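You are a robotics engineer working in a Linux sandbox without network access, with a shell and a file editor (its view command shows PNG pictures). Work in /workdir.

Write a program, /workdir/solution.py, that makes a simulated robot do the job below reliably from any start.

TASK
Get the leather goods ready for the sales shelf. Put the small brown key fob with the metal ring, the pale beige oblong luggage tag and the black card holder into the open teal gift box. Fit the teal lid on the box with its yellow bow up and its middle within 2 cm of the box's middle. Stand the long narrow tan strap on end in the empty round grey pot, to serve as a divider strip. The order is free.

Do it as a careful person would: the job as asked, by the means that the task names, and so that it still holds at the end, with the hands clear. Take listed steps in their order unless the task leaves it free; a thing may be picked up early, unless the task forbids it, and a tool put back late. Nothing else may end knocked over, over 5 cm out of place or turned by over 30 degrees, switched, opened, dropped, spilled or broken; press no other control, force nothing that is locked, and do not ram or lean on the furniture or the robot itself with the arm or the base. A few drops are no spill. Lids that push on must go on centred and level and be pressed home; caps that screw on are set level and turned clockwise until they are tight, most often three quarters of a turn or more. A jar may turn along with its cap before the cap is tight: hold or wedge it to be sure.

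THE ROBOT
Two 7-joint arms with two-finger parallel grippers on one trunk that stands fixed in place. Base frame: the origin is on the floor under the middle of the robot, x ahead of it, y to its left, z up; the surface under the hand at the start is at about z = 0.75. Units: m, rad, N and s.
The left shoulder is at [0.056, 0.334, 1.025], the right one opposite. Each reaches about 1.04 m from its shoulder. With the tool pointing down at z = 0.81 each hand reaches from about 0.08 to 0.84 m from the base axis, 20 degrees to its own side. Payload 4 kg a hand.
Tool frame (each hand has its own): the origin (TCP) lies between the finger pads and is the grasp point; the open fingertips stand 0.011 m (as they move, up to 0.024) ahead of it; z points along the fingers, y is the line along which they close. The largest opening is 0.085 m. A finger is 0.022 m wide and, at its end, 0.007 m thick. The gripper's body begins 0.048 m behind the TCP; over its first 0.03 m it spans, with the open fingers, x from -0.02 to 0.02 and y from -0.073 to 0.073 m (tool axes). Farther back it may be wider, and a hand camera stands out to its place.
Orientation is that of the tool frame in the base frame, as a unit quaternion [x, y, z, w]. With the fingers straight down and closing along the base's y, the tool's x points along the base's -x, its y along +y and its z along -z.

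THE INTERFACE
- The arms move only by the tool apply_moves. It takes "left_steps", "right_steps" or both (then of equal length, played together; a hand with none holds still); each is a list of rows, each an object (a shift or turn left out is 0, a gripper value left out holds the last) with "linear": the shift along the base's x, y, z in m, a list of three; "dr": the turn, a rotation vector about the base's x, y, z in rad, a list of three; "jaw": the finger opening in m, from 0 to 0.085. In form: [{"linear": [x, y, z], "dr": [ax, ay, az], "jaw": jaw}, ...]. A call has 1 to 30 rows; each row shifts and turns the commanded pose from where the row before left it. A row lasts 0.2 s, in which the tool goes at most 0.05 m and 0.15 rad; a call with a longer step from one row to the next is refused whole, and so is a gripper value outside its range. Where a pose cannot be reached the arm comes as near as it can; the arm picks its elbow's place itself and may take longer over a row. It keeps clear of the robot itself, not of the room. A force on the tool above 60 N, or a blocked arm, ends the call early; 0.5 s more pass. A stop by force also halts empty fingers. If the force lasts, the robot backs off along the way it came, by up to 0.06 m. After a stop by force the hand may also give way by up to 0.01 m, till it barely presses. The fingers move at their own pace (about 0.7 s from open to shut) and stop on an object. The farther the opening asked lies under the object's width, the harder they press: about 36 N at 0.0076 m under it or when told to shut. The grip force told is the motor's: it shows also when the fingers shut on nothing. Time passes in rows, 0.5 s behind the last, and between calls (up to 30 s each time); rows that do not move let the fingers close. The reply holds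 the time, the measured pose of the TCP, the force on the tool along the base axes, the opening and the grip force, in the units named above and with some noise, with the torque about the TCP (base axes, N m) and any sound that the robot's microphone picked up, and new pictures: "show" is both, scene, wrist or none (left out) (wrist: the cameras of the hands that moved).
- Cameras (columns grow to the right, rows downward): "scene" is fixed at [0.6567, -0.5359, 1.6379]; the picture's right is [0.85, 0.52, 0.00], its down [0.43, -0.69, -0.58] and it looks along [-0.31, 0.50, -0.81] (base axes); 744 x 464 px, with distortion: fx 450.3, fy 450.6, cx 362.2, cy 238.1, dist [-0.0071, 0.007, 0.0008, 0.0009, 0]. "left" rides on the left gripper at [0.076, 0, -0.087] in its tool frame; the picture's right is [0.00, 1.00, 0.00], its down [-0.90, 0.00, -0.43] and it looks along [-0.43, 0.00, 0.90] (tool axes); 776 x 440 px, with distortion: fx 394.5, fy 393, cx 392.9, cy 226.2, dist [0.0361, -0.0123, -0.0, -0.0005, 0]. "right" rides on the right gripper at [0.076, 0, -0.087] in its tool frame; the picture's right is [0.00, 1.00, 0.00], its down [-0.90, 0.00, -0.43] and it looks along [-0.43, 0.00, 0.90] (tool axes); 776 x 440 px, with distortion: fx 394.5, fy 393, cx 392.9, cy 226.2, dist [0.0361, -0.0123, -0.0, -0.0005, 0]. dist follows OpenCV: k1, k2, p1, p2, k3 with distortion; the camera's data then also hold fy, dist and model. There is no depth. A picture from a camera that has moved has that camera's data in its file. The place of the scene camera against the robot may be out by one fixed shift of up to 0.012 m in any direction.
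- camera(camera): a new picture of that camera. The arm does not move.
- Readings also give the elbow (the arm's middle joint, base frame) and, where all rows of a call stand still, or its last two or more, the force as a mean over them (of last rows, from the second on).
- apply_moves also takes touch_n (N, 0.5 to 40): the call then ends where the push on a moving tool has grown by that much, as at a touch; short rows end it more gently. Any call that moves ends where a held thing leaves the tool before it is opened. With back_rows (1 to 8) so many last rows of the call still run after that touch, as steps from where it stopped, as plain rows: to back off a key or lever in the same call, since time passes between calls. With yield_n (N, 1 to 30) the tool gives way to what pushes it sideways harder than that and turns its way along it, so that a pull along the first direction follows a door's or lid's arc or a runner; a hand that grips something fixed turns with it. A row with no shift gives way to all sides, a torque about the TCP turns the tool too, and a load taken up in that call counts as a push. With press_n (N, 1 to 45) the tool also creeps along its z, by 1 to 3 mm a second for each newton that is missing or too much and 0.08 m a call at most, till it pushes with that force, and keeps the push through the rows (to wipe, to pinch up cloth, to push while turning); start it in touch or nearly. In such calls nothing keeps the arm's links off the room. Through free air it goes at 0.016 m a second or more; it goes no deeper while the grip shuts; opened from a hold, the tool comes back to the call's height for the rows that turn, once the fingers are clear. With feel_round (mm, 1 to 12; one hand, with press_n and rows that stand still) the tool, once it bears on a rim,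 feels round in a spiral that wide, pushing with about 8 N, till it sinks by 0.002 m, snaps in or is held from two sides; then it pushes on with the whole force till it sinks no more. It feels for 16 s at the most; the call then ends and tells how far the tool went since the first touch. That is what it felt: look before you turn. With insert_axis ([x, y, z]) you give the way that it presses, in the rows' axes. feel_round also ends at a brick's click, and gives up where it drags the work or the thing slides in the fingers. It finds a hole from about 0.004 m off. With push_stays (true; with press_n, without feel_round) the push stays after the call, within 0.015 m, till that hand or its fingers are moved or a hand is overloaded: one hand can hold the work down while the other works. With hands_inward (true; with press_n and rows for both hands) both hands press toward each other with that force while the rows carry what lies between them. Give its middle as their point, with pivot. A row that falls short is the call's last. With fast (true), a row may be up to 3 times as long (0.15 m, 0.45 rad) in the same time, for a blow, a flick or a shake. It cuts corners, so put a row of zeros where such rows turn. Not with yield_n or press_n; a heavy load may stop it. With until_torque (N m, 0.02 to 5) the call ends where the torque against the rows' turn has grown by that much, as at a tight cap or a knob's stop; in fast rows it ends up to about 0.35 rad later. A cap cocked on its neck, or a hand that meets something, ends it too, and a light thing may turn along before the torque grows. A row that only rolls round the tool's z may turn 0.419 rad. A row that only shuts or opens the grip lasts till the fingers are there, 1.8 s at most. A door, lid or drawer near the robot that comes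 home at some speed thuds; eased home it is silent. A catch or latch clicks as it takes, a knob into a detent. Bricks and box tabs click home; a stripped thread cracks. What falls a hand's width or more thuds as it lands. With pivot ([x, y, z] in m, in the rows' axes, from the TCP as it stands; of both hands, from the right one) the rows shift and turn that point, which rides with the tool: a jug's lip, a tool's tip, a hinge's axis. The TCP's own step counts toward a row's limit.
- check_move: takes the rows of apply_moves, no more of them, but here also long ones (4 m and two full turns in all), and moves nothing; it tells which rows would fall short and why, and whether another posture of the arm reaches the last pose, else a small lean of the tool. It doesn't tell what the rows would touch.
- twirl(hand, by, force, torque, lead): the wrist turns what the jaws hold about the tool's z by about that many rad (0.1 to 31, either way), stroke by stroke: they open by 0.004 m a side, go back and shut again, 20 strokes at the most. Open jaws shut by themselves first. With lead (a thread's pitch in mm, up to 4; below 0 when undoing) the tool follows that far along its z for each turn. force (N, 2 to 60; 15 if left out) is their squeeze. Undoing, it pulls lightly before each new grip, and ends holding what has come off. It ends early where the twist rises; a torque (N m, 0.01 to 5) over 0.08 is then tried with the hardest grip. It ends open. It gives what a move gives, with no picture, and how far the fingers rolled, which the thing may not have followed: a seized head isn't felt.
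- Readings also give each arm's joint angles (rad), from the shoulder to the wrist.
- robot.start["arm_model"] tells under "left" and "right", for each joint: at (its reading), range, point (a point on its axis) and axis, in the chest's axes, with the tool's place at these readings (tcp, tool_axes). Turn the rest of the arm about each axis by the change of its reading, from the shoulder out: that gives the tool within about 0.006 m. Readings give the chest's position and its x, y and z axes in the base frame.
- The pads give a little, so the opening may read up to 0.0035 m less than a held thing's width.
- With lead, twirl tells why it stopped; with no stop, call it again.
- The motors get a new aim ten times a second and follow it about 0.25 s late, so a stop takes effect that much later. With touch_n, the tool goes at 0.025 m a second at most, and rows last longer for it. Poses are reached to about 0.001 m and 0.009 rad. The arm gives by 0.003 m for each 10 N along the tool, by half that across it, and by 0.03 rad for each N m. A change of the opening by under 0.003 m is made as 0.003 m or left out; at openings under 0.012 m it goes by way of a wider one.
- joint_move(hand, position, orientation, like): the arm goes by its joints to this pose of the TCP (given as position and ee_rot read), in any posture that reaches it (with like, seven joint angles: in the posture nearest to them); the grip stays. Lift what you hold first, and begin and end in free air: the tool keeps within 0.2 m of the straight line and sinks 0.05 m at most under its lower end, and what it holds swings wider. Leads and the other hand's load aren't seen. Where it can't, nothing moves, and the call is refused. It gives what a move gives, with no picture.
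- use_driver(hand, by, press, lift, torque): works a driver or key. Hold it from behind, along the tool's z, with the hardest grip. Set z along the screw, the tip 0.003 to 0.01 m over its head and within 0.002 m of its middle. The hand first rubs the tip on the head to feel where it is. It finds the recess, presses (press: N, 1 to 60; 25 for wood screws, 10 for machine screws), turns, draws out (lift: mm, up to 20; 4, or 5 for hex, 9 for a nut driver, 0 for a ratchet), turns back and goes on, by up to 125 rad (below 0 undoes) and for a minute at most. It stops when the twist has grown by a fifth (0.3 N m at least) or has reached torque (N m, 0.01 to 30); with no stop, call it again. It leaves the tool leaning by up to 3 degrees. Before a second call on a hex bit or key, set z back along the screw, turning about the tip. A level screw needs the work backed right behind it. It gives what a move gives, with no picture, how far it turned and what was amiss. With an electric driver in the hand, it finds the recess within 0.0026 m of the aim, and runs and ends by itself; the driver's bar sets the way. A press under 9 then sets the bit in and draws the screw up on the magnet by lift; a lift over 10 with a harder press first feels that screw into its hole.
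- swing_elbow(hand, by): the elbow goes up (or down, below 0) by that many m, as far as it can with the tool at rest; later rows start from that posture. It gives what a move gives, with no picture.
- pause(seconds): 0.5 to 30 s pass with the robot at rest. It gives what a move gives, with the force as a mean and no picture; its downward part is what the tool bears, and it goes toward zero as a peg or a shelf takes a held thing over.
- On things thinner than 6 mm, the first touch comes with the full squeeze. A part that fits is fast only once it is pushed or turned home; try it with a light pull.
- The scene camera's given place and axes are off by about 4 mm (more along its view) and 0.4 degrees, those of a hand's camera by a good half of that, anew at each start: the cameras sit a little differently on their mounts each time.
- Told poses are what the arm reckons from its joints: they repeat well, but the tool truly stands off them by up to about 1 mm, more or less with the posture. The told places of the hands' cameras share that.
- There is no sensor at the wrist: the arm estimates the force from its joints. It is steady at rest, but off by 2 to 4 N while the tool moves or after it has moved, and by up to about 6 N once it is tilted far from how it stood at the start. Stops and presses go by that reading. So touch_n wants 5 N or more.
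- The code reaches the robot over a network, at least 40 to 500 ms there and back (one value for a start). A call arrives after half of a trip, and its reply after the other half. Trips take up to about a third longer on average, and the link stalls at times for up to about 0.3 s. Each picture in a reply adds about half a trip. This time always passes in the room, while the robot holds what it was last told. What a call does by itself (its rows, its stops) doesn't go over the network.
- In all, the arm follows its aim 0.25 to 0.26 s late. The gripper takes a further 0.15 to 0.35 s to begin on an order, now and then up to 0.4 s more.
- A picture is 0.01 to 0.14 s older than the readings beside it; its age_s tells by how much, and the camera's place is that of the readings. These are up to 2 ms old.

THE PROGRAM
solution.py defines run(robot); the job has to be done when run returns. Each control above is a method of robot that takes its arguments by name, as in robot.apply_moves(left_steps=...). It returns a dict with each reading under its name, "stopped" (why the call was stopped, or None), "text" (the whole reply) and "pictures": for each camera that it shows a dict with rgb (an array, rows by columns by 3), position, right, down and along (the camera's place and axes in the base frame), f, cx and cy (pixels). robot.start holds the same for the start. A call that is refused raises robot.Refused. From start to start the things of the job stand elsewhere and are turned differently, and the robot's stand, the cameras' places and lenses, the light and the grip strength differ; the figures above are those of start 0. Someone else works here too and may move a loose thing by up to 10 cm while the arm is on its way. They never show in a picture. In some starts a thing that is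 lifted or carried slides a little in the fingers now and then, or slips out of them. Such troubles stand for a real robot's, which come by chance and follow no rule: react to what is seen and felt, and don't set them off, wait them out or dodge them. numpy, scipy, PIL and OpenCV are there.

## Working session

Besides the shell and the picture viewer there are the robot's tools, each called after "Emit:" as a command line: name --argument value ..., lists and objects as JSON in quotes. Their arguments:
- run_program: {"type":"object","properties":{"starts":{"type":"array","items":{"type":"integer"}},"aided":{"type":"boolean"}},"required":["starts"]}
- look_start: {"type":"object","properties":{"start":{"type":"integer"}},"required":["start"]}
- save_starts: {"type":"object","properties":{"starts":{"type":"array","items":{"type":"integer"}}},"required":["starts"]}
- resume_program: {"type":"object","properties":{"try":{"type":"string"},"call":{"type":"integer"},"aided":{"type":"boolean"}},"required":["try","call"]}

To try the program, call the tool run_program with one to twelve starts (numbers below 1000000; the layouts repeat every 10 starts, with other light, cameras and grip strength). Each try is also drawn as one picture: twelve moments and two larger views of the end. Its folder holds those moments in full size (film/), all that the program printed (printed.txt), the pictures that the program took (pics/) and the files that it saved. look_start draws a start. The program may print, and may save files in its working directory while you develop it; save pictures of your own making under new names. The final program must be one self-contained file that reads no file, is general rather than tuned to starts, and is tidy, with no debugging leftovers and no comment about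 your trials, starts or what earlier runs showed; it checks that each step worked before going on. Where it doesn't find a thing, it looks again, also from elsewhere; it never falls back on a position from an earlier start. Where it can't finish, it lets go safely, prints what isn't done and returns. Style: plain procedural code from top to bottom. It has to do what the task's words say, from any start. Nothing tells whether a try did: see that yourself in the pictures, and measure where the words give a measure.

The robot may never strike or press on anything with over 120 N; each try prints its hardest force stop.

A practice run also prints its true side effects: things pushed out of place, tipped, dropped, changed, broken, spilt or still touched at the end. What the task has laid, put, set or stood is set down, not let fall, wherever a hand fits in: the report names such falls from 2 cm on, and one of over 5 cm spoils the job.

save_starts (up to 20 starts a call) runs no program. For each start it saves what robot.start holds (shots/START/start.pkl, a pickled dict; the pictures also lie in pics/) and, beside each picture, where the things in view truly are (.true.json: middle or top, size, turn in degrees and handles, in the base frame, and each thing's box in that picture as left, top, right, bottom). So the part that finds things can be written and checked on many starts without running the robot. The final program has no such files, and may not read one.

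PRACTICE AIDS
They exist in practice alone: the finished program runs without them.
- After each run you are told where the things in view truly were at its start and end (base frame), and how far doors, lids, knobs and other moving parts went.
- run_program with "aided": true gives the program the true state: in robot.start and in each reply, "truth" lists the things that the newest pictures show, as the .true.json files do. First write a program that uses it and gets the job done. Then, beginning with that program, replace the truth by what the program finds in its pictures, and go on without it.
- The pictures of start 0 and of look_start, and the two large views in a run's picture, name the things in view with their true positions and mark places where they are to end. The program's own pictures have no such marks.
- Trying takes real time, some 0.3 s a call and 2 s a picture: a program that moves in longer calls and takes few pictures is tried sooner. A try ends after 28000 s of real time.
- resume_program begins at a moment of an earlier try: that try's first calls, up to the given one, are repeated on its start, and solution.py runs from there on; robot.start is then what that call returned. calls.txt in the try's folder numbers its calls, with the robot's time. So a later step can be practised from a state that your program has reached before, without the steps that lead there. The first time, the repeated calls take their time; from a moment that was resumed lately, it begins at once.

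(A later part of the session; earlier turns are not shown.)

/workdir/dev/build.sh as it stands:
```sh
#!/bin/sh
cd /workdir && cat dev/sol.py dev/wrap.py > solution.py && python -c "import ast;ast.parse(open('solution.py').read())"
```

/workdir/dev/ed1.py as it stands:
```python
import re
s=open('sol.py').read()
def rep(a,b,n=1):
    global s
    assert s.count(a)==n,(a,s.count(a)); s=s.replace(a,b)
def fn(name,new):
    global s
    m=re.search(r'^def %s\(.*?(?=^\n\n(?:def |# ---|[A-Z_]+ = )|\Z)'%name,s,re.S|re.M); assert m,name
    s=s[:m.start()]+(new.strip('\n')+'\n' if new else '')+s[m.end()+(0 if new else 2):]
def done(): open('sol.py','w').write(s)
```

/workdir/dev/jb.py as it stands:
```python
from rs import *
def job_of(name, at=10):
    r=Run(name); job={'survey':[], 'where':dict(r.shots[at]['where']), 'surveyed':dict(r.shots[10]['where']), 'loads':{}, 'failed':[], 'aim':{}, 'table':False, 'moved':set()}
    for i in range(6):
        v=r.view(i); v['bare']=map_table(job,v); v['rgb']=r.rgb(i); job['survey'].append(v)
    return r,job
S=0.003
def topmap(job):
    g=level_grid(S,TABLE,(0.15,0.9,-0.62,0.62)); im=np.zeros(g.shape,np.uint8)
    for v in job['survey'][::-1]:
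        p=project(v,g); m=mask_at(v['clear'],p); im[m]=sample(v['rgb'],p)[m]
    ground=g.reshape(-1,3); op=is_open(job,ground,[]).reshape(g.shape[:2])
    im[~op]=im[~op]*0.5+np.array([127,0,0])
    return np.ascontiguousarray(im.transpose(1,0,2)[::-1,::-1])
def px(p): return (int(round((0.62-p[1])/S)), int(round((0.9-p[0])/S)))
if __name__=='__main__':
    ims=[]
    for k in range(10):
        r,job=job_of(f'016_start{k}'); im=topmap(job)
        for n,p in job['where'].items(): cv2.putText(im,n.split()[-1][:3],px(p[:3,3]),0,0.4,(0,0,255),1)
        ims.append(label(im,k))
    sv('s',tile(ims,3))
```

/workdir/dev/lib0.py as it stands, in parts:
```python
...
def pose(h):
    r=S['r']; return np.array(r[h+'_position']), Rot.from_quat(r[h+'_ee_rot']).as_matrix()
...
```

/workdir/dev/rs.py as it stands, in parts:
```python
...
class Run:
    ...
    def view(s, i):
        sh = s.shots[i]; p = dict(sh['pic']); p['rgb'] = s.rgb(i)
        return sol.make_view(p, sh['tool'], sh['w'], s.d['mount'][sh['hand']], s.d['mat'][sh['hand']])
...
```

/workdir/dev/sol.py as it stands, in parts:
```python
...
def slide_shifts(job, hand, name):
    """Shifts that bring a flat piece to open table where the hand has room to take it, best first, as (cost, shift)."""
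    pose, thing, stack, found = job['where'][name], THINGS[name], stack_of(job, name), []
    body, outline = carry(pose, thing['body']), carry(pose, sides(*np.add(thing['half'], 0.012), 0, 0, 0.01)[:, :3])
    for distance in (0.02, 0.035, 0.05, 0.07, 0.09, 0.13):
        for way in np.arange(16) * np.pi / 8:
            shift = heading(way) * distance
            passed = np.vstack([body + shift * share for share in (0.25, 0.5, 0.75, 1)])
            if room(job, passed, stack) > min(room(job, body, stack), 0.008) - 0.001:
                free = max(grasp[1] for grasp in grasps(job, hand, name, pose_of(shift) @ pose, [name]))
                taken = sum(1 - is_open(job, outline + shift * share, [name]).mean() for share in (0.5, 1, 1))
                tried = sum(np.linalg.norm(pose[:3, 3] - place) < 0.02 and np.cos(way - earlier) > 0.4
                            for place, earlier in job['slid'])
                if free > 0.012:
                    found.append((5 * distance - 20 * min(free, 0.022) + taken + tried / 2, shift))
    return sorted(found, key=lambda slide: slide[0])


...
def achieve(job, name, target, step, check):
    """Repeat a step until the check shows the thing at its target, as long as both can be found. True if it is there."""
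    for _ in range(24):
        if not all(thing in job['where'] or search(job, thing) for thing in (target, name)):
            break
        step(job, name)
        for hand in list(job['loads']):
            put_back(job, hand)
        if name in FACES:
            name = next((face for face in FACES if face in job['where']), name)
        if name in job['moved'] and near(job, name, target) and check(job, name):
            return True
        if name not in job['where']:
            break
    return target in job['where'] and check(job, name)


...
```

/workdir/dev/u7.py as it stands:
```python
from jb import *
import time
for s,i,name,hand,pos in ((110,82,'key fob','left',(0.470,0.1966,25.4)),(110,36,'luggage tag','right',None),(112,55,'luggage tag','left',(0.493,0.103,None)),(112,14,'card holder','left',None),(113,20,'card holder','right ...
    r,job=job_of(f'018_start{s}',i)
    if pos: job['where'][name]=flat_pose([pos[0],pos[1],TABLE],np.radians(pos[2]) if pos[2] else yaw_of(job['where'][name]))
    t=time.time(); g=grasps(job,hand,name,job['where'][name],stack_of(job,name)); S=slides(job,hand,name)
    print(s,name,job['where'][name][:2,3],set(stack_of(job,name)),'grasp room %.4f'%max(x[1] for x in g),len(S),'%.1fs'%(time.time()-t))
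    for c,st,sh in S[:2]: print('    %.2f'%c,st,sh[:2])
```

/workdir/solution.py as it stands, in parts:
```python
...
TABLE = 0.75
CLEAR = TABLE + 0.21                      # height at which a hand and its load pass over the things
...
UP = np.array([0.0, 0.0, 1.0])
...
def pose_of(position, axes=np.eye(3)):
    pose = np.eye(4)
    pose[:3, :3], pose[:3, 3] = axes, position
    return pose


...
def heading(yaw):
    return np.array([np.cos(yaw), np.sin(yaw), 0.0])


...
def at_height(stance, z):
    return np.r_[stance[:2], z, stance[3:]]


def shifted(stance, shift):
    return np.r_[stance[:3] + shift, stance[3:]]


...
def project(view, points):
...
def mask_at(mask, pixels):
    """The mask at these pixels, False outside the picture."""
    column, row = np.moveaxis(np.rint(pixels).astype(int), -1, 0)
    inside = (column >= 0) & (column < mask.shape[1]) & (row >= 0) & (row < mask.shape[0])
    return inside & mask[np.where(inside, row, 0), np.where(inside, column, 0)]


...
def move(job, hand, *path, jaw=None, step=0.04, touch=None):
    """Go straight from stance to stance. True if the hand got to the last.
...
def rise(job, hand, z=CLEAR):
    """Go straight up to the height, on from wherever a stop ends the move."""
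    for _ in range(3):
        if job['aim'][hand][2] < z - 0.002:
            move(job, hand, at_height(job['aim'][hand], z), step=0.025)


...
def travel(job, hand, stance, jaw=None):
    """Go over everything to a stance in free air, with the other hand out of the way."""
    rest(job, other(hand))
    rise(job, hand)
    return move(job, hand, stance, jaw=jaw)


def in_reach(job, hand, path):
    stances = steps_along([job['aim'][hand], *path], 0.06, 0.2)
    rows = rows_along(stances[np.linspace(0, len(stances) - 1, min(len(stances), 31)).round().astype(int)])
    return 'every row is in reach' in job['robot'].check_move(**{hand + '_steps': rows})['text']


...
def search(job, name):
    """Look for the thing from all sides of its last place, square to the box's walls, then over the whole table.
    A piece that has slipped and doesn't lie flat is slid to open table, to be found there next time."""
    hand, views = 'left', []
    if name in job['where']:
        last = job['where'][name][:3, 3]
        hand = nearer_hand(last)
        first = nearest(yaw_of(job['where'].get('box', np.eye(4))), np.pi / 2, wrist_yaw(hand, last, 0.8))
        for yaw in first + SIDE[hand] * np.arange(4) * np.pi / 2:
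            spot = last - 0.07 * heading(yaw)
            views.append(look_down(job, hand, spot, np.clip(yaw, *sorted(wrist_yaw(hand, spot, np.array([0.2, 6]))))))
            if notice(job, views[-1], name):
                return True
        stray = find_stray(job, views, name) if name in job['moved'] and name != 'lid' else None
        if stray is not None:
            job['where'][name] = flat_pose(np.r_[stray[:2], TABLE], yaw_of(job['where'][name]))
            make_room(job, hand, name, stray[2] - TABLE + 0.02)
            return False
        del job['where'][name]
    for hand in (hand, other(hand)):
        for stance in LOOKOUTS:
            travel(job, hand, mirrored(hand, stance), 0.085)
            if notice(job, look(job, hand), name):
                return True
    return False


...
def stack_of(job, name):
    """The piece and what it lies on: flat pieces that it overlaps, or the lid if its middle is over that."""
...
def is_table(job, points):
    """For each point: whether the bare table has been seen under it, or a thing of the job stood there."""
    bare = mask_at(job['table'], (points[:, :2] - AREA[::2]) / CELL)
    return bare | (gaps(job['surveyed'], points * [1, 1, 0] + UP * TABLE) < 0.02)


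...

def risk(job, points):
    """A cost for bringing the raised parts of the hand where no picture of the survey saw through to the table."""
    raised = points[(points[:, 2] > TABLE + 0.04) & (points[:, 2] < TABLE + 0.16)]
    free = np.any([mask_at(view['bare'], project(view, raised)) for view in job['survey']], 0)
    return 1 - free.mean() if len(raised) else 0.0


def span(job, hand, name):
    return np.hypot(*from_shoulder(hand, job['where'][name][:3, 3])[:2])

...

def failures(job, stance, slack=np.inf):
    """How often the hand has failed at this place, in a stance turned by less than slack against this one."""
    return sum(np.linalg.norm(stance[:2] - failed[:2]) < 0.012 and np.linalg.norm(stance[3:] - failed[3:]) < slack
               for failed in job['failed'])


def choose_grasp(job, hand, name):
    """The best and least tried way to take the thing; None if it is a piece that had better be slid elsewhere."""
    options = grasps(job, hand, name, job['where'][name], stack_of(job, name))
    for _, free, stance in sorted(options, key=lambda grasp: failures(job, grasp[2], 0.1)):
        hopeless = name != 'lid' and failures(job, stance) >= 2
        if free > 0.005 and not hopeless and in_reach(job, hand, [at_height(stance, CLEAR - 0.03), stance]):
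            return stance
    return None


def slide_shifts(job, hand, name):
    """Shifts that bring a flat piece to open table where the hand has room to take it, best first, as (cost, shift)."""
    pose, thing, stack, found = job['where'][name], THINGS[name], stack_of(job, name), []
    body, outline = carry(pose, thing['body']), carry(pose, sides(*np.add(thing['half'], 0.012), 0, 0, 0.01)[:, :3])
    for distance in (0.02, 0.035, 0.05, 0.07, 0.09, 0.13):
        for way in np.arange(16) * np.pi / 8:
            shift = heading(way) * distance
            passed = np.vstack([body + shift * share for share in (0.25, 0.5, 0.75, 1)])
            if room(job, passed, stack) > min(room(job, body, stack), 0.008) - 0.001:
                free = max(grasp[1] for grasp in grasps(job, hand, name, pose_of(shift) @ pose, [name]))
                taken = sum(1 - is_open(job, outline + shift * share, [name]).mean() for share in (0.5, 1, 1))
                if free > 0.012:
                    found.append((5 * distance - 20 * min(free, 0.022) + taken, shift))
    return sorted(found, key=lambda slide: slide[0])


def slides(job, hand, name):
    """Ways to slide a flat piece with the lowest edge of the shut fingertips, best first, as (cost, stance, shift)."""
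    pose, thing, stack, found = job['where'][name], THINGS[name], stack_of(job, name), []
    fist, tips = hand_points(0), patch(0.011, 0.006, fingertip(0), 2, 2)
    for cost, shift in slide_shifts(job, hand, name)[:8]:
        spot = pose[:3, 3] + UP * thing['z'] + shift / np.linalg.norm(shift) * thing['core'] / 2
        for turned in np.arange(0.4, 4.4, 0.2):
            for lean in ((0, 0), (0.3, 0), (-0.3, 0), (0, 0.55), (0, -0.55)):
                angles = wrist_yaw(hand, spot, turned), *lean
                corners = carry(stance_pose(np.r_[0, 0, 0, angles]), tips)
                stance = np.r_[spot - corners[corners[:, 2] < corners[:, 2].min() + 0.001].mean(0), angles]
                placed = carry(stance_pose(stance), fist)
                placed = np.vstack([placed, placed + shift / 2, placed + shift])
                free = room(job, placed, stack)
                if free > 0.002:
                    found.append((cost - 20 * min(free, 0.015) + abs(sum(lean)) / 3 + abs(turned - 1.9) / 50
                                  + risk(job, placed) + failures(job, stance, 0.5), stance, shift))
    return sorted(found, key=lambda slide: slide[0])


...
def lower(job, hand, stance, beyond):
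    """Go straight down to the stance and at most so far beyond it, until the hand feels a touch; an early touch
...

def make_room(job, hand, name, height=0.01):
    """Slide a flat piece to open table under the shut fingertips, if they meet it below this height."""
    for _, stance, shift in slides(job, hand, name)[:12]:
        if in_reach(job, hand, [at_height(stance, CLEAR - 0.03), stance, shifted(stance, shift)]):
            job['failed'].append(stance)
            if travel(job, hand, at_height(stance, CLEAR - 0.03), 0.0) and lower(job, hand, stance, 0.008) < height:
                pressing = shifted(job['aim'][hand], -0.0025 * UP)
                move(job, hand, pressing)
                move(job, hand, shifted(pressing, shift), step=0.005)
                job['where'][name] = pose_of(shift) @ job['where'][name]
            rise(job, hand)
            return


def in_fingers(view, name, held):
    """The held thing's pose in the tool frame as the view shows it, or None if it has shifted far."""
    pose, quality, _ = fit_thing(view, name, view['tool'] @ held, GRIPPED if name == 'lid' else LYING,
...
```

View /workdir/view/s.png

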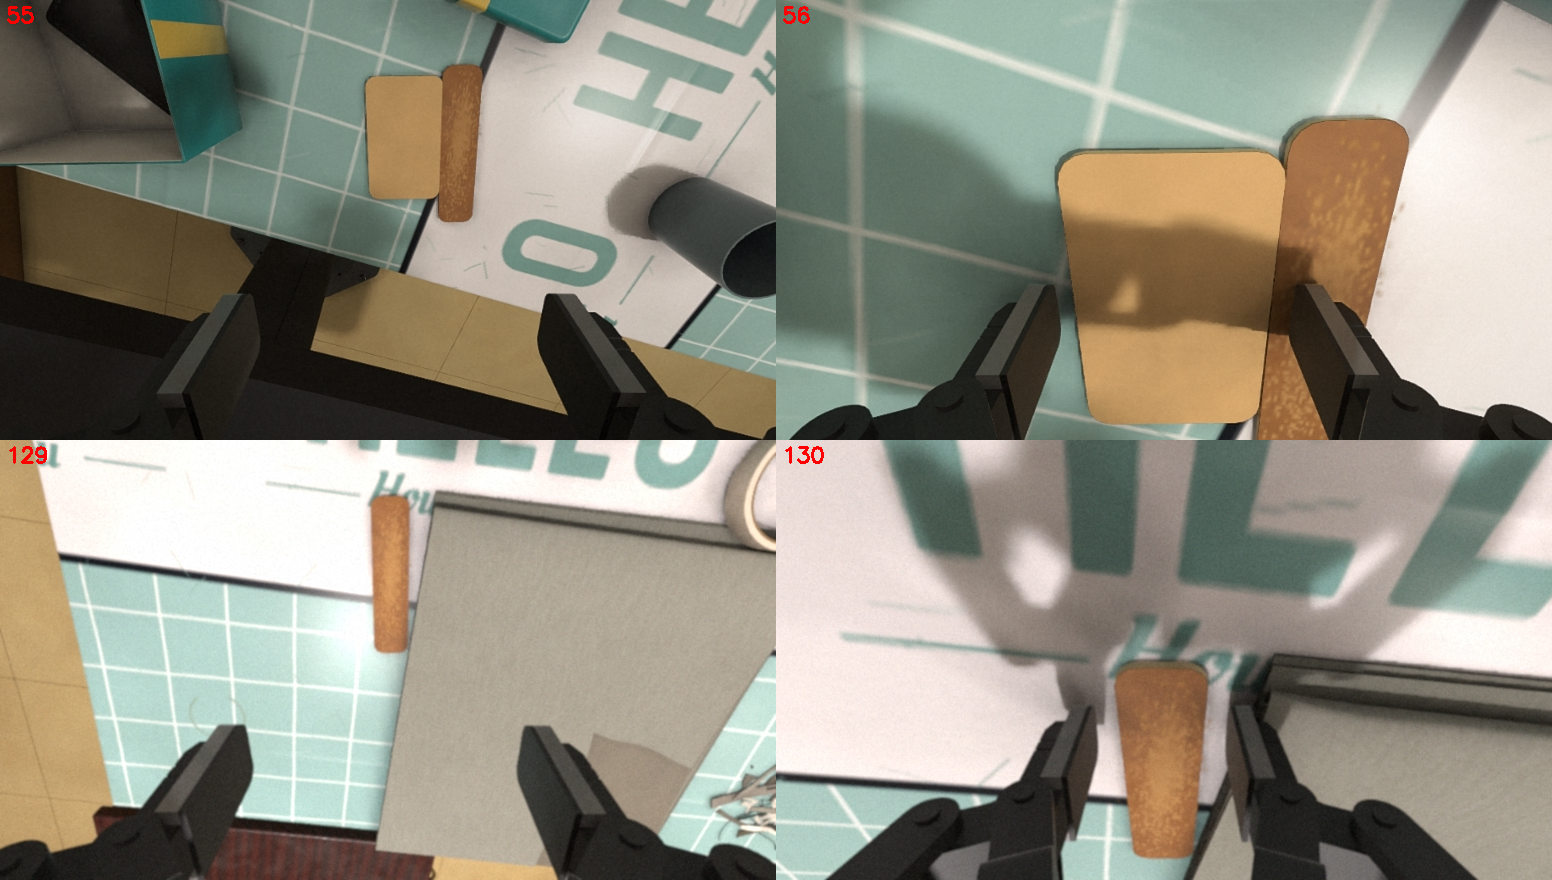

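```bash
cd /workdir; grep -h "SHORT" runs/019_start123/log.txt runs/019_start127/log.txt | sed -E 's/(left|right) joints allow a turn about the tool.s z of: \[[^]]*\]//' | cut -c1-330 | head -14; grep -n "^ *166[0-9]\|t=166\| 166[0-9]\." runs/019_start123/calls.txt | head; head -3 runs/019_start123/calls.txt
```

```text
  763    = move  left [0.5048 -0.238 0.96 1.113 0 0] -> False SHORT left hand out of reach, approached as far as the arm can: row 5 (row 5: joint 4 at its end (1 is at the shoulder); short by 0.012 m and 0.0 rad) [0.913, 1.325, 0.319, 0.045, -0.316, 1.765, 1.131][-0.262, 0.026, -0.171, 1.595, 0.002, 1.524, 2.037] [0.5032 -0.2367
  765    = move  left [0.5032 -0.2367 0.96 1.113 0.0042 0.0068] -> False SHORT left hand out of reach, approached as far as the arm can: row 2 (row 2: joint 4 at its end (1 is at the shoulder); short by 0.021 m and 0.0 rad) [0.913, 1.3, 0.374, 0.033, -0.367, 1.792, 1.127][-0.262, 0.026, -0.171, 1.595, 0.002, 1.524, 2.037] [0.501
  766    = move  left [0.5016 -0.2351 0.96 1.114 0.0051 0.0157] -> False SHORT left hand out of reach, approached as far as the arm can: row 1 (row 1: joint 4 at its end (1 is at the shoulder); short by 0.01 m and 0.0 rad) [0.915, 1.283, 0.403, 0.035, -0.398, 1.805, 1.129][-0.262, 0.026, -0.171, 1.595, 0.002, 1.524, 2.037] [0.50
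  768   = move  left [0.5003 -0.2343 0.96 1.113 0.0065 0.0219] -> False SHORT left hand out of reach, approached as far as the arm can: row 2 (row 2: joint 4 at its end (1 is at the shoulder); short by 0.017 m and 0.0 rad) [0.916, 1.26, 0.456, 0.037, -0.449, 1.82, 1.131][-0.262, 0.026, -0.171, 1.595, 0.002, 1.524, 2.037] [0.4993
  770   = move  left [0.4993 -0.232 0.96 1.113 0.0114 0.0259] -> False SHORT left hand out of reach, approached as far as the arm can: row 2 (row 2: joint 4 at its end (1 is at the shoulder); short by 0.018 m and 0.0 rad) [0.918, 1.237, 0.531, 0.035, -0.518, 1.838, 1.131][-0.262, 0.026, -0.171, 1.595, 0.002, 1.524, 2.037] [0.498
  771   = move  left [0.498 -0.2296 0.96 1.113 0.0105 0.0359] -> False SHORT left hand out of reach, approached as far as the arm can: row 1 (row 1: joint 4 at its end (1 is at the shoulder); short by 0.01 m and 0.0 rad) [0.913, 1.229, 0.527, 0.021, -0.52, 1.854, 1.127][-0.262, 0.026, -0.171, 1.595, 0.002, 1.524, 2.037] [0.497 -
 1663   = move  right [0.5755 -0.3167 0.7751 -1.534 -0.26 0] -> False SHORT [-0.003, 0.012, 0.094, 1.611, -0.002, 1.515, 2.042][0.005, 0.852, -0.281, 1.571, 0.642, 0.86, 0.948] [0.5844 -0.3188 0.7781 -1.546 -0.26 -0.0325]
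 1698   = move  right [0.5786 -0.4079 0.7781 -4.671 -0.26 -0] -> False SHORT [-0.003, 0.012, 0.094, 1.611, -0.002, 1.515, 2.042][-0.244, 0.855, 0.084, 1.492, -0.403, 0.897, -0.953] [0.5851 -0.4067 0.7809 -4.663 -0.2547 0.0291]
 1737   = move  right [0.5785 -0.4045 0.7764 -4.678 -0.1 -0] -> False SHORT [-0.003, 0.012, 0.094, 1.611, -0.002, 1.515, 2.042][-0.129, 0.819, 0.117, 1.553, -0.26, 0.782, -1.131] [0.5859 -0.4044 0.7794 -4.666 -0.0898 0.0333]
  456   = move  left [0.5703 0.1153 0.7884 2.417 0 0] -> False SHORT [0.417, 0.84, 0.033, 1.424, -0.023, 0.876, 0.351][-0.253, 0.021, -0.162, 1.6, 0.007, 1.517, 2.032] [0.5731 0.1146 0.7957 2.409 0.0016 0.007]
  459   = move  left [0.5703 0.1153 0.8794 2.417 0 0] -> False SHORT [0.403, 0.728, 0.024, 1.368, -0.031, 1.051, 0.346][-0.253, 0.021, -0.162, 1.6, 0.007, 1.517, 2.032] [0.5675 0.1161 0.8718 2.427 0.0005 -0.0126]
  475   = move  left [0.5823 0.1189 0.8085 0.9289 0 0] -> False SHORT [0.194, 0.84, -0.335, 1.424, 0.332, 0.871, 1.585][-0.253, 0.021, -0.162, 1.6, 0.007, 1.517, 2.032] [0.5879 0.1187 0.8122 0.9323 -0.0178 0.0582]
  490   = move  left [0.583 0.1279 0.8106 0.9722 0 0] -> False SHORT [0.18, 0.846, -0.339, 1.4, 0.321, 0.916, 1.562][-0.253, 0.021, -0.162, 1.6, 0.007, 1.517, 2.032] [0.5882 0.1273 0.8142 0.9793 -0.0081 0.0315]
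  583   = move  left [0.6182 -0.0426 0.96 0.1376 0 0] -> False SHORT [0.513, 1.079, -0.492, 0.379, 0.442, 1.73, 2.325][-0.122, 0.017, -0.03, 1.6, 0.003, 1.52, 2.03] [0.6194 -0.0463 0.9674 0.1261 -0.0005 -0.008]
819:819 1661.5 s apply_moves
820:820 1662.9 s apply_moves
821:821 1665.4 s apply_moves
822:822 1667.2 s apply_moves
823:823 1668.5 s pause
824:824 1668.7 s camera
1 2.4 s apply_moves
2 3.7 s pause
3 4.0 s camera
```

```bash
cd /workdir/dev; cat > /tmp/e.py <<'EOF'
exec(open('ed1.py').read())
fn('risk','''
def risk(job, points):
    """A cost for bringing the raised parts of the hand where no picture of the survey saw through to the table,
    and its lowest parts where the table has not been seen bare."""
    height = points[:, 2] - TABLE
    raised, low = points[(height > 0.04) & (height < 0.16)], points[height < 0.015]
    free = np.any([mask_at(view['bare'], project(view, raised)) for view in job['survey']], 0)
    return np.sum(~free) / max(1, len(raised)) + np.sum(~is_table(job, low)) / max(1, len(low)) / 2
''')
fn('failures','''
def failures(stances, stance, slack=np.inf):
    """How many of the failed stances are near this one, and turned by less than slack against it."""
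    return sum(np.linalg.norm(stance[:2] - failed[:2]) < 0.1 and np.linalg.norm(stance[3:] - failed[3:]) < slack
               for failed in stances)
''')
rep("failures(job, grasp[2], 0.1)","failures(job['failed'], grasp[2], 0.1)")
rep("name != 'lid' and failures(job, stance) >= 2","name != 'lid' and failures(job['failed'], stance) >= 2")
rep('''def slide_shifts(job, hand, name):
''','''def vain_slides(job, name):
    """The earlier slides that left the piece where it is, as (stance, shift)."""
    return [(stance, shift) for place, stance, shift in job['slid'] if np.linalg.norm(job['where'][name][:3, 3] - place) < 0.015]


def slide_shifts(job, hand, name):
''')
rep("""                tried = sum(np.linalg.norm(pose[:3, 3] - place) < 0.02 and np.cos(way - earlier) > 0.4
                            for place, earlier in job['slid'])
""","""                tried = sum(vain @ heading(way) > 0.4 * np.linalg.norm(vain) for _, vain in vain_slides(job, name))
""")
rep("""stack_of(job, name), []
    for cost, shift in slide_shifts""","""stack_of(job, name), []
    tried = [stance for stance, _ in vain_slides(job, name)]
    for cost, shift in slide_shifts""")
rep("failures(job, stance, 0.5)","failures(tried, stance, 0.5) / 2")
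fn('make_room','''
def make_room(job, hand, name, height=0.01):
    """Slide a flat piece to open table under the shut fingertips, if they meet it below this height."""
    job['failed'] = []
    for _, stance, shift in slides(job, hand, name)[:12]:
        above, end = at_height(stance, CLEAR - 0.03), shifted(stance, shift)
        if in_reach(job, hand, [above, stance, end, at_height(end, CLEAR)]):
            job['slid'].append((job['where'][name][:3, 3], stance, shift))
            if travel(job, hand, above, 0.0) and lower(job, hand, stance, 0.008) < height:
                pressing = shifted(job['aim'][hand], -0.0025 * UP)
                move(job, hand, pressing)
                move(job, hand, shifted(pressing, shift), step=0.005)
                job['where'][name] = pose_of(shift) @ job['where'][name]
            rise(job, hand)
            return
''')
done()
EOF
python /tmp/e.py; sed -i "s/'failed':\[\], /'failed':[], 'slid':[], /" jb.py; python u7.py; sh build.sh; cd ..; python -m pyflakes solution.py 2>/dev/null | head
```

```text
110 key fob [0.47   0.1966] {'key fob'} grasp room -0.0324 157 2.2s
    -0.13 [0.4681 0.2086 0.7768 0.2962 0.     0.55  ] [-0.0268  0.0647]
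    -0.13 [ 0.4676  0.2085  0.7768  3.4962  0.     -0.55  ] [-0.0268  0.0647]
110 luggage tag [ 0.5269 -0.0113] {'strap', 'luggage tag'} grasp room -0.0051 269 1.6s
    0.15 [ 0.5274 -0.0277  0.7772 -0.0259  0.      0.    ] [-0.0497 -0.1201]
    0.16 [ 0.5274 -0.0277  0.7772 -2.8259  0.      0.    ] [-0.0497 -0.1201]
112 luggage tag [0.493 0.103] {'luggage tag'} grasp room -0.0338 178 1.7s
    -0.08 [0.4802 0.1165 0.7794 2.5309 0.3    0.    ] [-0.0636  0.0636]
    -0.07 [0.4805 0.1171 0.7794 2.7309 0.3    0.    ] [-0.0636  0.0636]
112 card holder [0.5886 0.2522] {'card holder'} grasp room 0.0215 573 3.2s
    -0.40 [0.5726 0.2592 0.7782 0.6628 0.     0.    ] [-0.0323  0.0134]
    -0.40 [0.573  0.2529 0.7782 2.8509 0.     0.    ] [-0.035  0.   ]
113 card holder [ 0.4514 -0.0968] {'lid', 'card holder'} grasp room 0.0300 595 2.8s
    0.44 [ 0.4483 -0.1139  0.7782 -1.2922  0.      0.    ] [-0.   -0.13]
    0.44 [ 0.4483 -0.1139  0.7782 -1.4922  0.      0.    ] [-0.   -0.13]
117 luggage tag [ 0.671  -0.2805] {'lid', 'luggage tag'} grasp room 0.0300 755 3.2s
    0.40 [ 0.6703 -0.2969  0.7772 -1.9458  0.      0.    ] [-0.0497 -0.1201]
    0.40 [ 0.6703 -0.2969  0.7772 -2.3458  0.      0.    ] [-0.0497 -0.1201]
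118 card holder [0.2989 0.1389] {'card holder'} grasp room -0.0346 243 2.5s
    0.13 [0.3116 0.1476 0.7804 1.5812 0.3    0.    ] [0.0919 0.0919]
    0.14 [0.3109 0.1476 0.7804 1.3812 0.3    0.    ] [0.0919 0.0919]
117 key fob [0.5893 0.1008] {'key fob'} grasp room -0.0478 0 0.4s
113 key fob [0.565  0.2397] {'key fob'} grasp room -0.0292 180 1.8s
    0.00 [0.5608 0.2512 0.7768 0.2302 0.     0.55  ] [-0.0636  0.0636]
    0.00 [0.5594 0.2507 0.7768 0.4302 0.     0.55  ] [-0.0636  0.0636]
```

```bash
cd /workdir/dev; cat > /tmp/e.py <<'EOF'
exec(open('ed1.py').read())
rep("""    for _ in range(24):
""","""    job['failed'] = []
    for _ in range(24):
""")
done()
EOF
python /tmp/e.py; sh build.sh; awk '$2>=320 && $2<=336' ../runs/019_start128/calls.txt; awk '$1>=320 && $1<=340' ../runs/019_start128/log.txt | cut -c1-200; grep -n "upturned" ../runs/019_start127/log.txt | cut -c1-160 | head -12
```

```text
177 320.6 s apply_moves
178 324.3 s apply_moves
179 326.6 s apply_moves
180 328.5 s apply_moves
181 328.6 s check_move
182 332.6 s apply_moves
183 333.7 s pause
184 333.8 s camera
185 334.8 s check_move
186 335.8 s apply_moves
  320    = lower  left [0.3159 0.1691 0.7792 1.839 0 0] 0.008 -> 0.0009633
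  327   < make_room -> None
  327   = take  upturned card holder box -> None
  327  < pack -> None
  327  > pack  upturned card holder
  328   = choose_grasp  left upturned card holder -> [0.3355 0.2165 0.761 3.386 0 0]
  334   shot 34 left [0.3347 0.2157 0.9903 3.386 0 0] off [-0.8 -0.8 0.3] w 0.0852 J [0.3 0 -0.1 2 0 1.1 -0.6] TRUE card holder [0.337, 0.215, 0.752] y-166 t177
  334   sight upturned card holder (0.7195 P(0.3371 0.2151 0.7500|14.1 0.0 -0.0)) (0.7095 P(0.3372 0.2150 0.7500|-166.8 -0.0 0.0))
  334   = choose_grasp  left upturned card holder -> [0.3371 0.2151 0.761 3.388 -0 -0]
108:  276    sight upturned card holder (0.9894 P(0.4800 0.0976 0.7500|90.1 0.0 0.0))
112:  276  > pack  upturned card holder
113:  279   = choose_grasp  left upturned card holder -> None
115:  284   sight upturned card holder (0.9078 P(0.4800 0.0975 0.7500|89.9 -0.0 0.0))
116:  284   = choose_grasp  left upturned card holder -> None
117:  284   > make_room  left upturned card holder
120:  305   = take  upturned card holder box -> None
122:  305  > pack  upturned card holder
123:  308   = choose_grasp  left upturned card holder -> [0.43 0.0975 0.761 1.569 -0 -0]
125:  312   sight upturned card holder (0.764 P(0.4396 0.0967 0.7500|90.6 -0.0 0.0))
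126:  312   = choose_grasp  left upturned card holder -> [0.4396 0.0967 0.761 1.581 -0 -0]
129:  327   fit upturned card holder (P(0.4400 0.0971 0.7500|91.1 -0.0 -0.0) 0.9399 0.6915)
```

Emit:
run_program --starts '[130,131,132,133,134,135,136,137,138,139]' --aided true

```text
start 130: the program ran to its end; ended at 364 s after 199 calls; force stops 0; side effects: none; picture: runs/022_start130/film.png
truly, at the start (base frame, m): leather key fob middle [0.583, 0.253, 0.753], turned -170.0 degrees; gift box top [0.482, 0.11, 0.754], turned -161.0 degrees; leather luggage tag middle [0.448, -0.125, 0.751], turned 32.0 degrees; plain card holder middle [0.461, 0.365, 0.753], turned 125.0 degrees; box lid middle [0.645, -0.113, 0.776], turned -92.0 degrees; gift box middle [0.482, 0.11, 0.798], turned -161.0 degrees; leather strap middle [0.505, -0.003, 0.751], turned 85.0 degrees; brush pot top [0.492, -0.356, 0.754], turned -87.0 degrees; brush pot middle [0.492, -0.356, 0.792], turned -87.0 degrees; rivet press lever middle [0.828, 0.334, 1.039], turned to -0.0 degrees (shut 0.0, open 55.0)
truly, at the end (base frame, m): leather key fob middle [0.487, 0.12, 0.765], turned -115.0 degrees; gift box top [0.483, 0.11, 0.754], turned -161.0 degrees; leather luggage tag middle [0.481, 0.111, 0.761], turned 65.0 degrees; plain card holder middle [0.48, 0.107, 0.757], turned 155.0 degrees; box lid middle [0.483, 0.11, 0.847], turned -70.0 degrees; gift box middle [0.483, 0.11, 0.798], turned -161.0 degrees; leather strap middle [0.5, -0.339, 0.818], turned 156.0 degrees; brush pot top [0.492, -0.356, 0.754], turned -87.0 degrees; brush pot middle [0.492, -0.356, 0.792], turned -87.0 degrees
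truly, parts that move: rivet press lever turns from 0 (shut) to 55 (open) degrees: -0 at the start, -0 to -0 on the way, -0 at the end; rivet press ram slides from 0 (shut) to 26 (open) mm: -0 at the start, -0 to -0 on the way, -0 at the end
The goods are in the closed box and the strap stands in the pot.

start 131: the program ran to its end; ended at 403 s after 210 calls; force stops 0; side effects: none; picture: runs/022_start131/film.png
truly, at the start (base frame, m): leather key fob middle [0.391, 0.277, 0.753], turned 133.0 degrees; gift box top [0.52, 0.077, 0.754], turned 3.0 degrees; leather luggage tag middle [0.503, -0.256, 0.751], turned -151.0 degrees; plain card holder middle [0.352, 0.381, 0.753], turned 3.0 degrees; box lid middle [0.548, -0.129, 0.776], turned -10.0 degrees; gift box middle [0.52, 0.077, 0.798], turned 3.0 degrees; leather strap middle [0.381, -0.004, 0.751], turned -54.0 degrees; brush pot top [0.442, -0.331, 0.754], turned -12.0 degrees; rivet press lever middle [0.778, 0.334, 1.039], turned to -0.0 degrees (shut 0.0, open 55.0); rivet press ram middle [0.74, 0.3, 0.895], slid to -0.0 (shut 0.0, open 0.026); brown whisker middle [0.638, 0.205, 0.756], turned -62.0 degrees; crooked brown whisker middle [0.659, 0.209, 0.756], turned 144.0 degrees; brown nose middle [0.651, 0.181, 0.755], turned 96.0 degrees; brown cat holder middle [0.643, 0.18, 0.753], turned 96.0 degrees; brown whisker middle [0.644, 0.155, 0.756], turned 74.0 degrees; nylon mallet middle [0.693, 0.414, 0.77], turned -1.0 degrees
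truly, at the end (base frame, m): leather key fob middle [0.529, 0.069, 0.765], turned 138.0 degrees; gift box top [0.52, 0.077, 0.754], turned 3.0 degrees; leather luggage tag middle [0.521, 0.078, 0.761], turned -132.0 degrees; plain card holder middle [0.514, 0.08, 0.757], turned 48.0 degrees; box lid middle [0.519, 0.077, 0.847], turned -87.0 degrees; gift box middle [0.52, 0.077, 0.798], turned 3.0 degrees; leather strap middle [0.448, -0.312, 0.818], turned 161.0 degrees; brush pot top [0.442, -0.331, 0.754], turned -12.0 degrees; brush pot middle [0.442, -0.331, 0.792], turned -12.0 degrees; nylon mallet middle [0.693, 0.414, 0.77], turned -1.0 degrees
truly, parts that move: rivet press lever turns from 0 (shut) to 55 (open) degrees: -0 at the start, -0 to -0 on the way, -0 at the end; rivet press ram slides from 0 (shut) to 26 (open) mm: -0 at the start, -0 to -0 on the way, -0 at the end; hot stamp ram slides from 0 (shut) to 26 (open) mm: -0 at the start, -0 to -0 on the way, -0 at the end
The goods are in the closed box and the strap stands in the pot.

start 132: the program ran to its end; ended at 308 s after 171 calls; force stops 0; side effects: none; picture: runs/022_start132/film.png
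truly, at the start (base frame, m): leather key fob middle [0.386, 0.355, 0.753], turned 179.0 degrees; gift box top [0.59, 0.1, 0.754], turned 90.0 degrees; leather luggage tag middle [0.434, -0.137, 0.751], turned -45.0 degrees; plain card holder middle [0.523, 0.244, 0.753], turned -88.0 degrees; box lid middle [0.612, -0.141, 0.776], turned 179.0 degrees; gift box middle [0.59, 0.1, 0.798], turned 90.0 degrees; leather strap middle [0.402, 0.027, 0.751], turned -10.0 degrees; brush pot middle [0.457, -0.386, 0.792], turned -147.0 degrees
truly, at the end (base frame, m): leather key fob middle [0.596, 0.095, 0.766], turned 135.0 degrees; gift box top [0.591, 0.1, 0.754], turned 90.0 degrees; leather luggage tag middle [0.588, 0.099, 0.761], turned -45.0 degrees; plain card holder middle [0.594, 0.095, 0.757], turned -134.0 degrees; box lid middle [0.591, 0.101, 0.847], turned 180.0 degrees; gift box middle [0.591, 0.1, 0.798], turned 90.0 degrees; leather strap middle [0.454, -0.368, 0.817], turned 8.0 degrees; brush pot top [0.457, -0.386, 0.754], turned -147.0 degrees; brush pot middle [0.457, -0.386, 0.792], turned -147.0 degrees
truly, parts that move: rivet press lever turns from 0 (shut) to 55 (open) degrees: -0 at the start, -0 to -0 on the way, -0 at the end; rivet press ram slides from 0 (shut) to 26 (open) mm: -0 at the start, -0 to -0 on the way, -0 at the end
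The goods are in the closed box and the strap stands in the pot.

start 133: the program ran to its end; ended at 310 s after 189 calls; force stops 0; side effects: none; picture: runs/022_start133/film.png
truly, at the start (base frame, m): leather key fob middle [0.365, 0.418, 0.753], turned 142.0 degrees; gift box top [0.54, 0.15, 0.754], turned 90.0 degrees; leather luggage tag middle [0.372, -0.369, 0.751], turned -63.0 degrees; plain card holder middle [0.412, 0.268, 0.753], turned 84.0 degrees; box lid middle [0.452, -0.074, 0.776], turned 15.0 degrees; gift box middle [0.54, 0.15, 0.798], turned 90.0 degrees; leather strap middle [0.348, -0.026, 0.751], turned 158.0 degrees; brush pot top [0.7, -0.2, 0.754], turned 50.0 degrees; brown whisker middle [0.638, 0.255, 0.756], turned -62.0 degrees; brown nose middle [0.651, 0.231, 0.755], turned 96.0 degrees; rivet press ram middle [0.74, 0.35, 0.895], slid to -0.0 (shut 0.0, open 0.026); brown cat holder middle [0.643, 0.23, 0.753], turned 96.0 degrees; rivet press lever middle [0.778, 0.384, 1.039], turned to -0.0 degrees (shut 0.0, open 55.0); crooked brown whisker middle [0.659, 0.259, 0.756], turned 144.0 degrees
truly, at the end (base frame, m): box lid middle [0.541, 0.15, 0.847], turned 90.0 degrees; gift box middle [0.54, 0.15, 0.798], turned 90.0 degrees; leather strap middle [0.703, -0.182, 0.817], turned 173.0 degrees; brush pot top [0.7, -0.2, 0.754], turned 50.0 degrees; rivet press lever middle [0.778, 0.384, 1.039], turned to -0.0 degrees (shut 0.0, open 55.0); rivet press ram middle [0.74, 0.35, 0.895], slid to -0.0 (shut 0.0, open 0.026)
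truly, parts that move: rivet press ram slides from 0 (shut) to 26 (open) mm: -0 at the start, -0 to -0 on the way, -0 at the end; rivet press lever turns from 0 (shut) to 55 (open) degrees: -0 at the start, -0 to -0 on the way, -0 at the end; hot stamp ram slides from 0 (shut) to 26 (open) mm: -0 at the start, -0 to -0 on the way, -0 at the end
The goods are in the closed box and the strap stands in the pot.

start 134: the program ran to its end; ended at 367 s after 224 calls; force stops 0; side effects: none; picture: runs/022_start134/film.png
truly, at the start (base frame, m): leather key fob middle [0.429, 0.302, 0.753], turned -93.0 degrees; gift box top [0.402, -0.028, 0.754], turned 11.0 degrees; leather luggage tag middle [0.522, -0.146, 0.751], turned -140.0 degrees; plain card holder middle [0.351, 0.177, 0.753], turned -163.0 degrees; box lid middle [0.507, -0.305, 0.776], turned 4.0 degrees; gift box middle [0.402, -0.028, 0.798], turned 11.0 degrees; leather strap middle [0.31, -0.159, 0.751], turned 75.0 degrees; brush pot top [0.377, -0.283, 0.754], turned 0.0 degrees; brush pot middle [0.377, -0.283, 0.792], turned 0.0 degrees; rivet press lever middle [0.728, 0.284, 1.039], turned to -0.0 degrees (shut 0.0, open 55.0); rivet press ram middle [0.69, 0.25, 0.895], slid to -0.0 (shut 0.0, open 0.026)
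truly, at the end (base frame, m): leather key fob middle [0.407, -0.023, 0.766], turned -124.0 degrees; gift box top [0.402, -0.029, 0.754], turned 12.0 degrees; leather luggage tag middle [0.403, -0.029, 0.761], turned -123.0 degrees; plain card holder middle [0.408, -0.031, 0.757], turned -122.0 degrees; box lid middle [0.402, -0.029, 0.847], turned 11.0 degrees; gift box middle [0.402, -0.029, 0.798], turned 12.0 degrees; leather strap middle [0.369, -0.262, 0.819], turned 24.0 degrees; brush pot top [0.376, -0.282, 0.754], turned 0.0 degrees; brush pot middle [0.376, -0.282, 0.792], turned 0.0 degrees; nylon mallet middle [0.643, 0.363, 0.77], turned -1.0 degrees
truly, parts that move: rivet press lever turns from 0 (shut) to 55 (open) degrees: -0 at the start, -0 to -0 on the way, -0 at the end; rivet press ram slides from 0 (shut) to 26 (open) mm: -0 at the start, -0 to -0 on the way, -0 at the end; hot stamp ram slides from 0 (shut) to 26 (open) mm: -0 at the start, -0 to -0 on the way, -0 at the end
The goods are in the closed box and the strap stands in the pot.

start 135: the program ran to its end; ended at 516 s after 265 calls; force stops 0; side effects: none; picture: runs/022_start135/film.png
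truly, at the start (base frame, m): leather key fob middle [0.528, 0.438, 0.753], turned -65.0 degrees; gift box top [0.54, 0.1, 0.754], turned 90.0 degrees; leather luggage tag middle [0.452, -0.377, 0.751], turned -155.0 degrees; plain card holder middle [0.431, 0.335, 0.753], turned -86.0 degrees; box lid middle [0.433, -0.219, 0.776], turned -154.0 degrees; gift box middle [0.54, 0.1, 0.798], turned 90.0 degrees; leather strap middle [0.408, 0.155, 0.751], turned 20.0 degrees; brush pot top [0.537, -0.367, 0.754], turned -84.0 degrees; brush pot middle [0.537, -0.367, 0.792], turned -84.0 degrees; rivet press lever middle [0.778, 0.334, 1.039], turned to -0.0 degrees (shut 0.0, open 55.0); rivet press ram middle [0.74, 0.3, 0.895], slid to -0.0 (shut 0.0, open 0.026); brown whisker middle [0.638, 0.205, 0.756], turned -62.0 degrees; leather patch middle [0.737, -0.103, 0.756], turned 105.0 degrees; leather patch middle [0.737, -0.105, 0.754], turned 107.0 degrees; leather patch middle [0.737, -0.105, 0.752], turned 107.0 degrees; leather patch middle [0.738, -0.101, 0.753], turned 104.0 degrees
truly, at the end (base frame, m): leather key fob middle [0.533, 0.109, 0.766], turned -45.0 degrees; gift box top [0.54, 0.1, 0.754], turned 90.0 degrees; leather luggage tag middle [0.541, 0.099, 0.761], turned -45.0 degrees; plain card holder middle [0.543, 0.106, 0.757], turned -42.0 degrees; box lid middle [0.54, 0.1, 0.847], turned 0.0 degrees; gift box middle [0.54, 0.1, 0.798], turned 90.0 degrees; leather strap middle [0.528, -0.352, 0.817], turned 30.0 degrees; brush pot middle [0.537, -0.367, 0.792], turned -84.0 degrees; rivet press lever middle [0.778, 0.334, 1.039], turned to -0.0 degrees (shut 0.0, open 55.0); rivet press ram middle [0.74, 0.3, 0.895], slid to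 -0.0 (shut 0.0, open 0.026); nylon mallet middle [0.693, 0.414, 0.77], turned -1.0 degrees
truly, parts that move: rivet press lever turns from 0 (shut) to 55 (open) degrees: -0 at the start, -0 to -0 on the way, -0 at the end; rivet press ram slides from 0 (shut) to 26 (open) mm: -0 at the start, -0 to -0 on the way, -0 at the end; hot stamp lever turns from 0 (shut) to 55 (open) degrees: -0 at the start, -0 to -0 on the way, -0 at the end; hot stamp ram slides from 0 (shut) to 26 (open) mm: -0 at the start, -0 to -0 on the way, -0 at the end; hot stamp switch turns from -12 (shut) to 12 (open) degrees: -12 at the start, -12 to -12 on the way, -12 at the end
The goods are in the closed box and the strap stands in the pot.

start 136: the program ran to its end; ended at 330 s after 191 calls; force stops 0; side effects: none; picture: runs/022_start136/film.png
truly, at the start (base frame, m): leather key fob middle [0.459, 0.438, 0.753], turned 176.0 degrees; gift box top [0.54, 0.1, 0.754], turned 90.0 degrees; leather luggage tag middle [0.424, -0.359, 0.751], turned -116.0 degrees; plain card holder middle [0.369, 0.162, 0.753], turned 52.0 degrees; box lid middle [0.53, -0.124, 0.776], turned -174.0 degrees; gift box middle [0.54, 0.1, 0.798], turned 90.0 degrees; leather strap middle [0.368, -0.12, 0.751], turned -81.0 degrees; brush pot top [0.73, -0.232, 0.754], turned -107.0 degrees; rivet press lever middle [0.778, 0.334, 1.039], turned to -0.0 degrees (shut 0.0, open 55.0); rivet press ram middle [0.74, 0.3, 0.895], slid to -0.0 (shut 0.0, open 0.026); brown whisker middle [0.638, 0.205, 0.756], turned -62.0 degrees; brown nose middle [0.651, 0.181, 0.755], turned 96.0 degrees; crooked brown whisker middle [0.659, 0.209, 0.756], turned 144.0 degrees; brown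 whisker middle [0.644, 0.155, 0.756], turned 74.0 degrees; brown cat holder middle [0.643, 0.18, 0.753], turned 96.0 degrees; brown whisker middle [0.663, 0.157, 0.756], turned -62.0 degrees
truly, at the end (base frame, m): leather key fob middle [0.55, 0.091, 0.765], turned 136.0 degrees; gift box top [0.54, 0.1, 0.754], turned 90.0 degrees; leather luggage tag middle [0.54, 0.099, 0.761], turned -134.0 degrees; plain card holder middle [0.536, 0.106, 0.757], turned 45.0 degrees; box lid middle [0.54, 0.101, 0.847], turned -179.0 degrees; gift box middle [0.54, 0.1, 0.798], turned 90.0 degrees; leather strap middle [0.74, -0.248, 0.818], turned -150.0 degrees; brush pot top [0.73, -0.232, 0.754], turned -107.0 degrees; rivet press lever middle [0.778, 0.334, 1.039], turned to -0.0 degrees (shut 0.0, open 55.0); rivet press ram middle [0.74, 0.3, 0.895], slid to -0.0 (shut 0.0, open 0.026); nylon mallet middle [0.693, 0.414, 0.77], turned -1.0 degrees
truly, parts that move: rivet press lever turns from 0 (shut) to 55 (open) degrees: -0 at the start, -0 to -0 on the way, -0 at the end; rivet press ram slides from 0 (shut) to 26 (open) mm: -0 at the start, -0 to -0 on the way, -0 at the end
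The goods are in the closed box and the strap stands in the pot.

start 137: the program ran to its end; ended at 322 s after 169 calls; force stops 0; side effects: none; picture: runs/022_start137/film.png
truly, at the start (base frame, m): leather key fob middle [0.581, 0.233, 0.753], turned -30.0 degrees; gift box top [0.59, 0.1, 0.754], turned 90.0 degrees; leather luggage tag middle [0.576, -0.4, 0.751], turned 101.0 degrees; plain card holder middle [0.417, 0.386, 0.753], turned 37.0 degrees; box lid middle [0.685, -0.242, 0.776], turned 175.0 degrees; gift box middle [0.59, 0.1, 0.798], turned 90.0 degrees; leather strap middle [0.435, -0.058, 0.751], turned -10.0 degrees; brush pot top [0.433, -0.318, 0.754], turned -129.0 degrees; brush pot middle [0.433, -0.318, 0.792], turned -129.0 degrees; brown whisker middle [0.688, 0.205, 0.756], turned -62.0 degrees; brown whisker middle [0.694, 0.155, 0.756], turned 74.0 degrees; brown nose middle [0.701, 0.181, 0.755], turned 96.0 degrees; brown cat holder middle [0.693, 0.18, 0.753], turned 96.0 degrees; crooked brown whisker middle [0.709, 0.209, 0.756], turned 144.0 degrees; brown whisker middle [0.713, 0.157, 0.756], turned -62.0 degrees; rivet press ram middle [0.79, 0.3, 0.895], slid to -0.0 (shut 0.0, open 0.026)
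truly, at the end (base frame, m): leather key fob middle [0.583, 0.109, 0.766], turned -45.0 degrees; gift box top [0.591, 0.101, 0.754], turned 90.0 degrees; leather luggage tag middle [0.591, 0.1, 0.761], turned 136.0 degrees; plain card holder middle [0.585, 0.105, 0.757], turned 45.0 degrees; box lid middle [0.591, 0.101, 0.847], turned -179.0 degrees; gift box middle [0.591, 0.101, 0.798], turned 90.0 degrees; leather strap middle [0.439, -0.301, 0.817], turned -21.0 degrees; brush pot top [0.433, -0.318, 0.754], turned -129.0 degrees; brush pot middle [0.433, -0.318, 0.792], turned -129.0 degrees
truly, parts that move: rivet press ram slides from 0 (shut) to 26 (open) mm: -0 at the start, -0 to -0 on the way, -0 at the end; rivet press lever turns from 0 (shut) to 55 (open) degrees: -0 at the start, -0 to -0 on the way, -0 at the end
The goods are in the closed box and the strap stands in the pot.

start 138: the program ran to its end; ended at 368 s after 190 calls; force stops 0; side effects: none; picture: runs/022_start138/film.png
truly, at the start (base frame, m): leather key fob middle [0.443, 0.379, 0.753], turned 62.0 degrees; gift box top [0.328, 0.048, 0.754], turned 16.0 degrees; leather luggage tag middle [0.483, -0.307, 0.751], turned 66.0 degrees; plain card holder middle [0.329, 0.264, 0.753], turned 149.0 degrees; box lid middle [0.518, -0.011, 0.776], turned -32.0 degrees; gift box middle [0.328, 0.048, 0.798], turned 16.0 degrees; leather strap middle [0.322, -0.155, 0.751], turned 80.0 degrees; brush pot top [0.596, -0.218, 0.754], turned 146.0 degrees; brush pot middle [0.596, -0.218, 0.792], turned 146.0 degrees; rivet press lever middle [0.728, 0.334, 1.039], turned to -0.0 degrees (shut 0.0, open 55.0); rivet press ram middle [0.69, 0.3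, 0.895], slid to -0.0 (shut 0.0, open 0.026); brown whisker middle [0.588, 0.205, 0.756], turned -62.0 degrees; brown whisker middle [0.594, 0.155, 0.756], turned 74.0 degrees; brown nose middle [0.601, 0.181, 0.755], turned 96.0 degrees; brown cat holder middle [0.593, 0.18, 0.753], turned 96.0 degrees; crooked brown whisker middle [0.609, 0.209, 0.756], turned 144.0 degrees
truly, at the end (base frame, m): leather key fob middle [0.323, 0.04, 0.766], turned 62.0 degrees; gift box top [0.328, 0.048, 0.754], turned 16.0 degrees; leather luggage tag middle [0.327, 0.049, 0.761], turned 61.0 degrees; plain card holder middle [0.324, 0.044, 0.757], turned 150.0 degrees; box lid middle [0.329, 0.048, 0.847], turned -74.0 degrees; gift box middle [0.328, 0.048, 0.798], turned 16.0 degrees; leather strap middle [0.609, -0.204, 0.818], turned 139.0 degrees; rivet press lever middle [0.728, 0.334, 1.039], turned to -0.0 degrees (shut 0.0, open 55.0); rivet press ram middle [0.69, 0.3, 0.895], slid to -0.0 (shut 0.0, open 0.026); hot stamp lever middle [0.719, 0.576, 1.05], turned to -0.0 degrees (shut 0.0, open 55.0); nylon mallet middle [0.643, 0.414, 0.77], turned -1.0 degrees; brush pot middle [0.596, -0.218, 0.792], turned 146.0 degrees; hot stamp press middle [0.672, 0.535, 0.862], turned 90.0 degrees; hot stamp ram middle [0.7, 0.535, 0.872], slid to -0.0 (shut 0.0, open 0.026); brown whisker middle [0.588, 0.205, 0.756], turned -62.0 degrees
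truly, parts that move: rivet press lever turns from 0 (shut) to 55 (open) degrees: -0 at the start, -0 to -0 on the way, -0 at the end; rivet press ram slides from 0 (shut) to 26 (open) mm: -0 at the start, -0 to -0 on the way, -0 at the end; hot stamp lever turns from 0 (shut) to 55 (open) degrees: -0 at the start, -0 to -0 on the way, -0 at the end; hot stamp ram slides from 0 (shut) to 26 (open) mm: -0 at the start, -0 to -0 on the way, -0 at the end
The goods are in the closed box and the strap stands in the pot.

start 139: the program ran to its end; ended at 443 s after 241 calls; force stops 0; side effects: none; picture: runs/022_start139/film.png
truly, at the start (base frame, m): leather key fob middle [0.393, 0.31, 0.753], turned -132.0 degrees; gift box top [0.59, 0.15, 0.754], turned 90.0 degrees; leather luggage tag middle [0.392, -0.376, 0.751], turned 38.0 degrees; plain card holder middle [0.41, 0.185, 0.753], turned -54.0 degrees; box lid middle [0.558, -0.055, 0.776], turned -4.0 degrees; gift box middle [0.59, 0.15, 0.798], turned 90.0 degrees; leather strap middle [0.44, 0.071, 0.751], turned 98.0 degrees; brush pot top [0.597, -0.3, 0.754], turned 61.0 degrees; brush pot middle [0.597, -0.3, 0.792], turned 61.0 degrees
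truly, at the end (base frame, m): box lid middle [0.591, 0.152, 0.847], turned 90.0 degrees; gift box middle [0.591, 0.151, 0.798], turned 90.0 degrees; leather strap middle [0.597, -0.282, 0.817], turned 3.0 degrees; brush pot middle [0.597, -0.3, 0.792], turned 61.0 degrees
truly, parts that move: rivet press lever turns from 0 (shut) to 55 (open) degrees: -0 at the start, -0 to -0 on the way, -0 at the end; rivet press ram slides from 0 (shut) to 26 (open) mm: -0 at the start, -0 to -0 on the way, -0 at the end
The goods are in the closed box and the strap stands in the pot.
```

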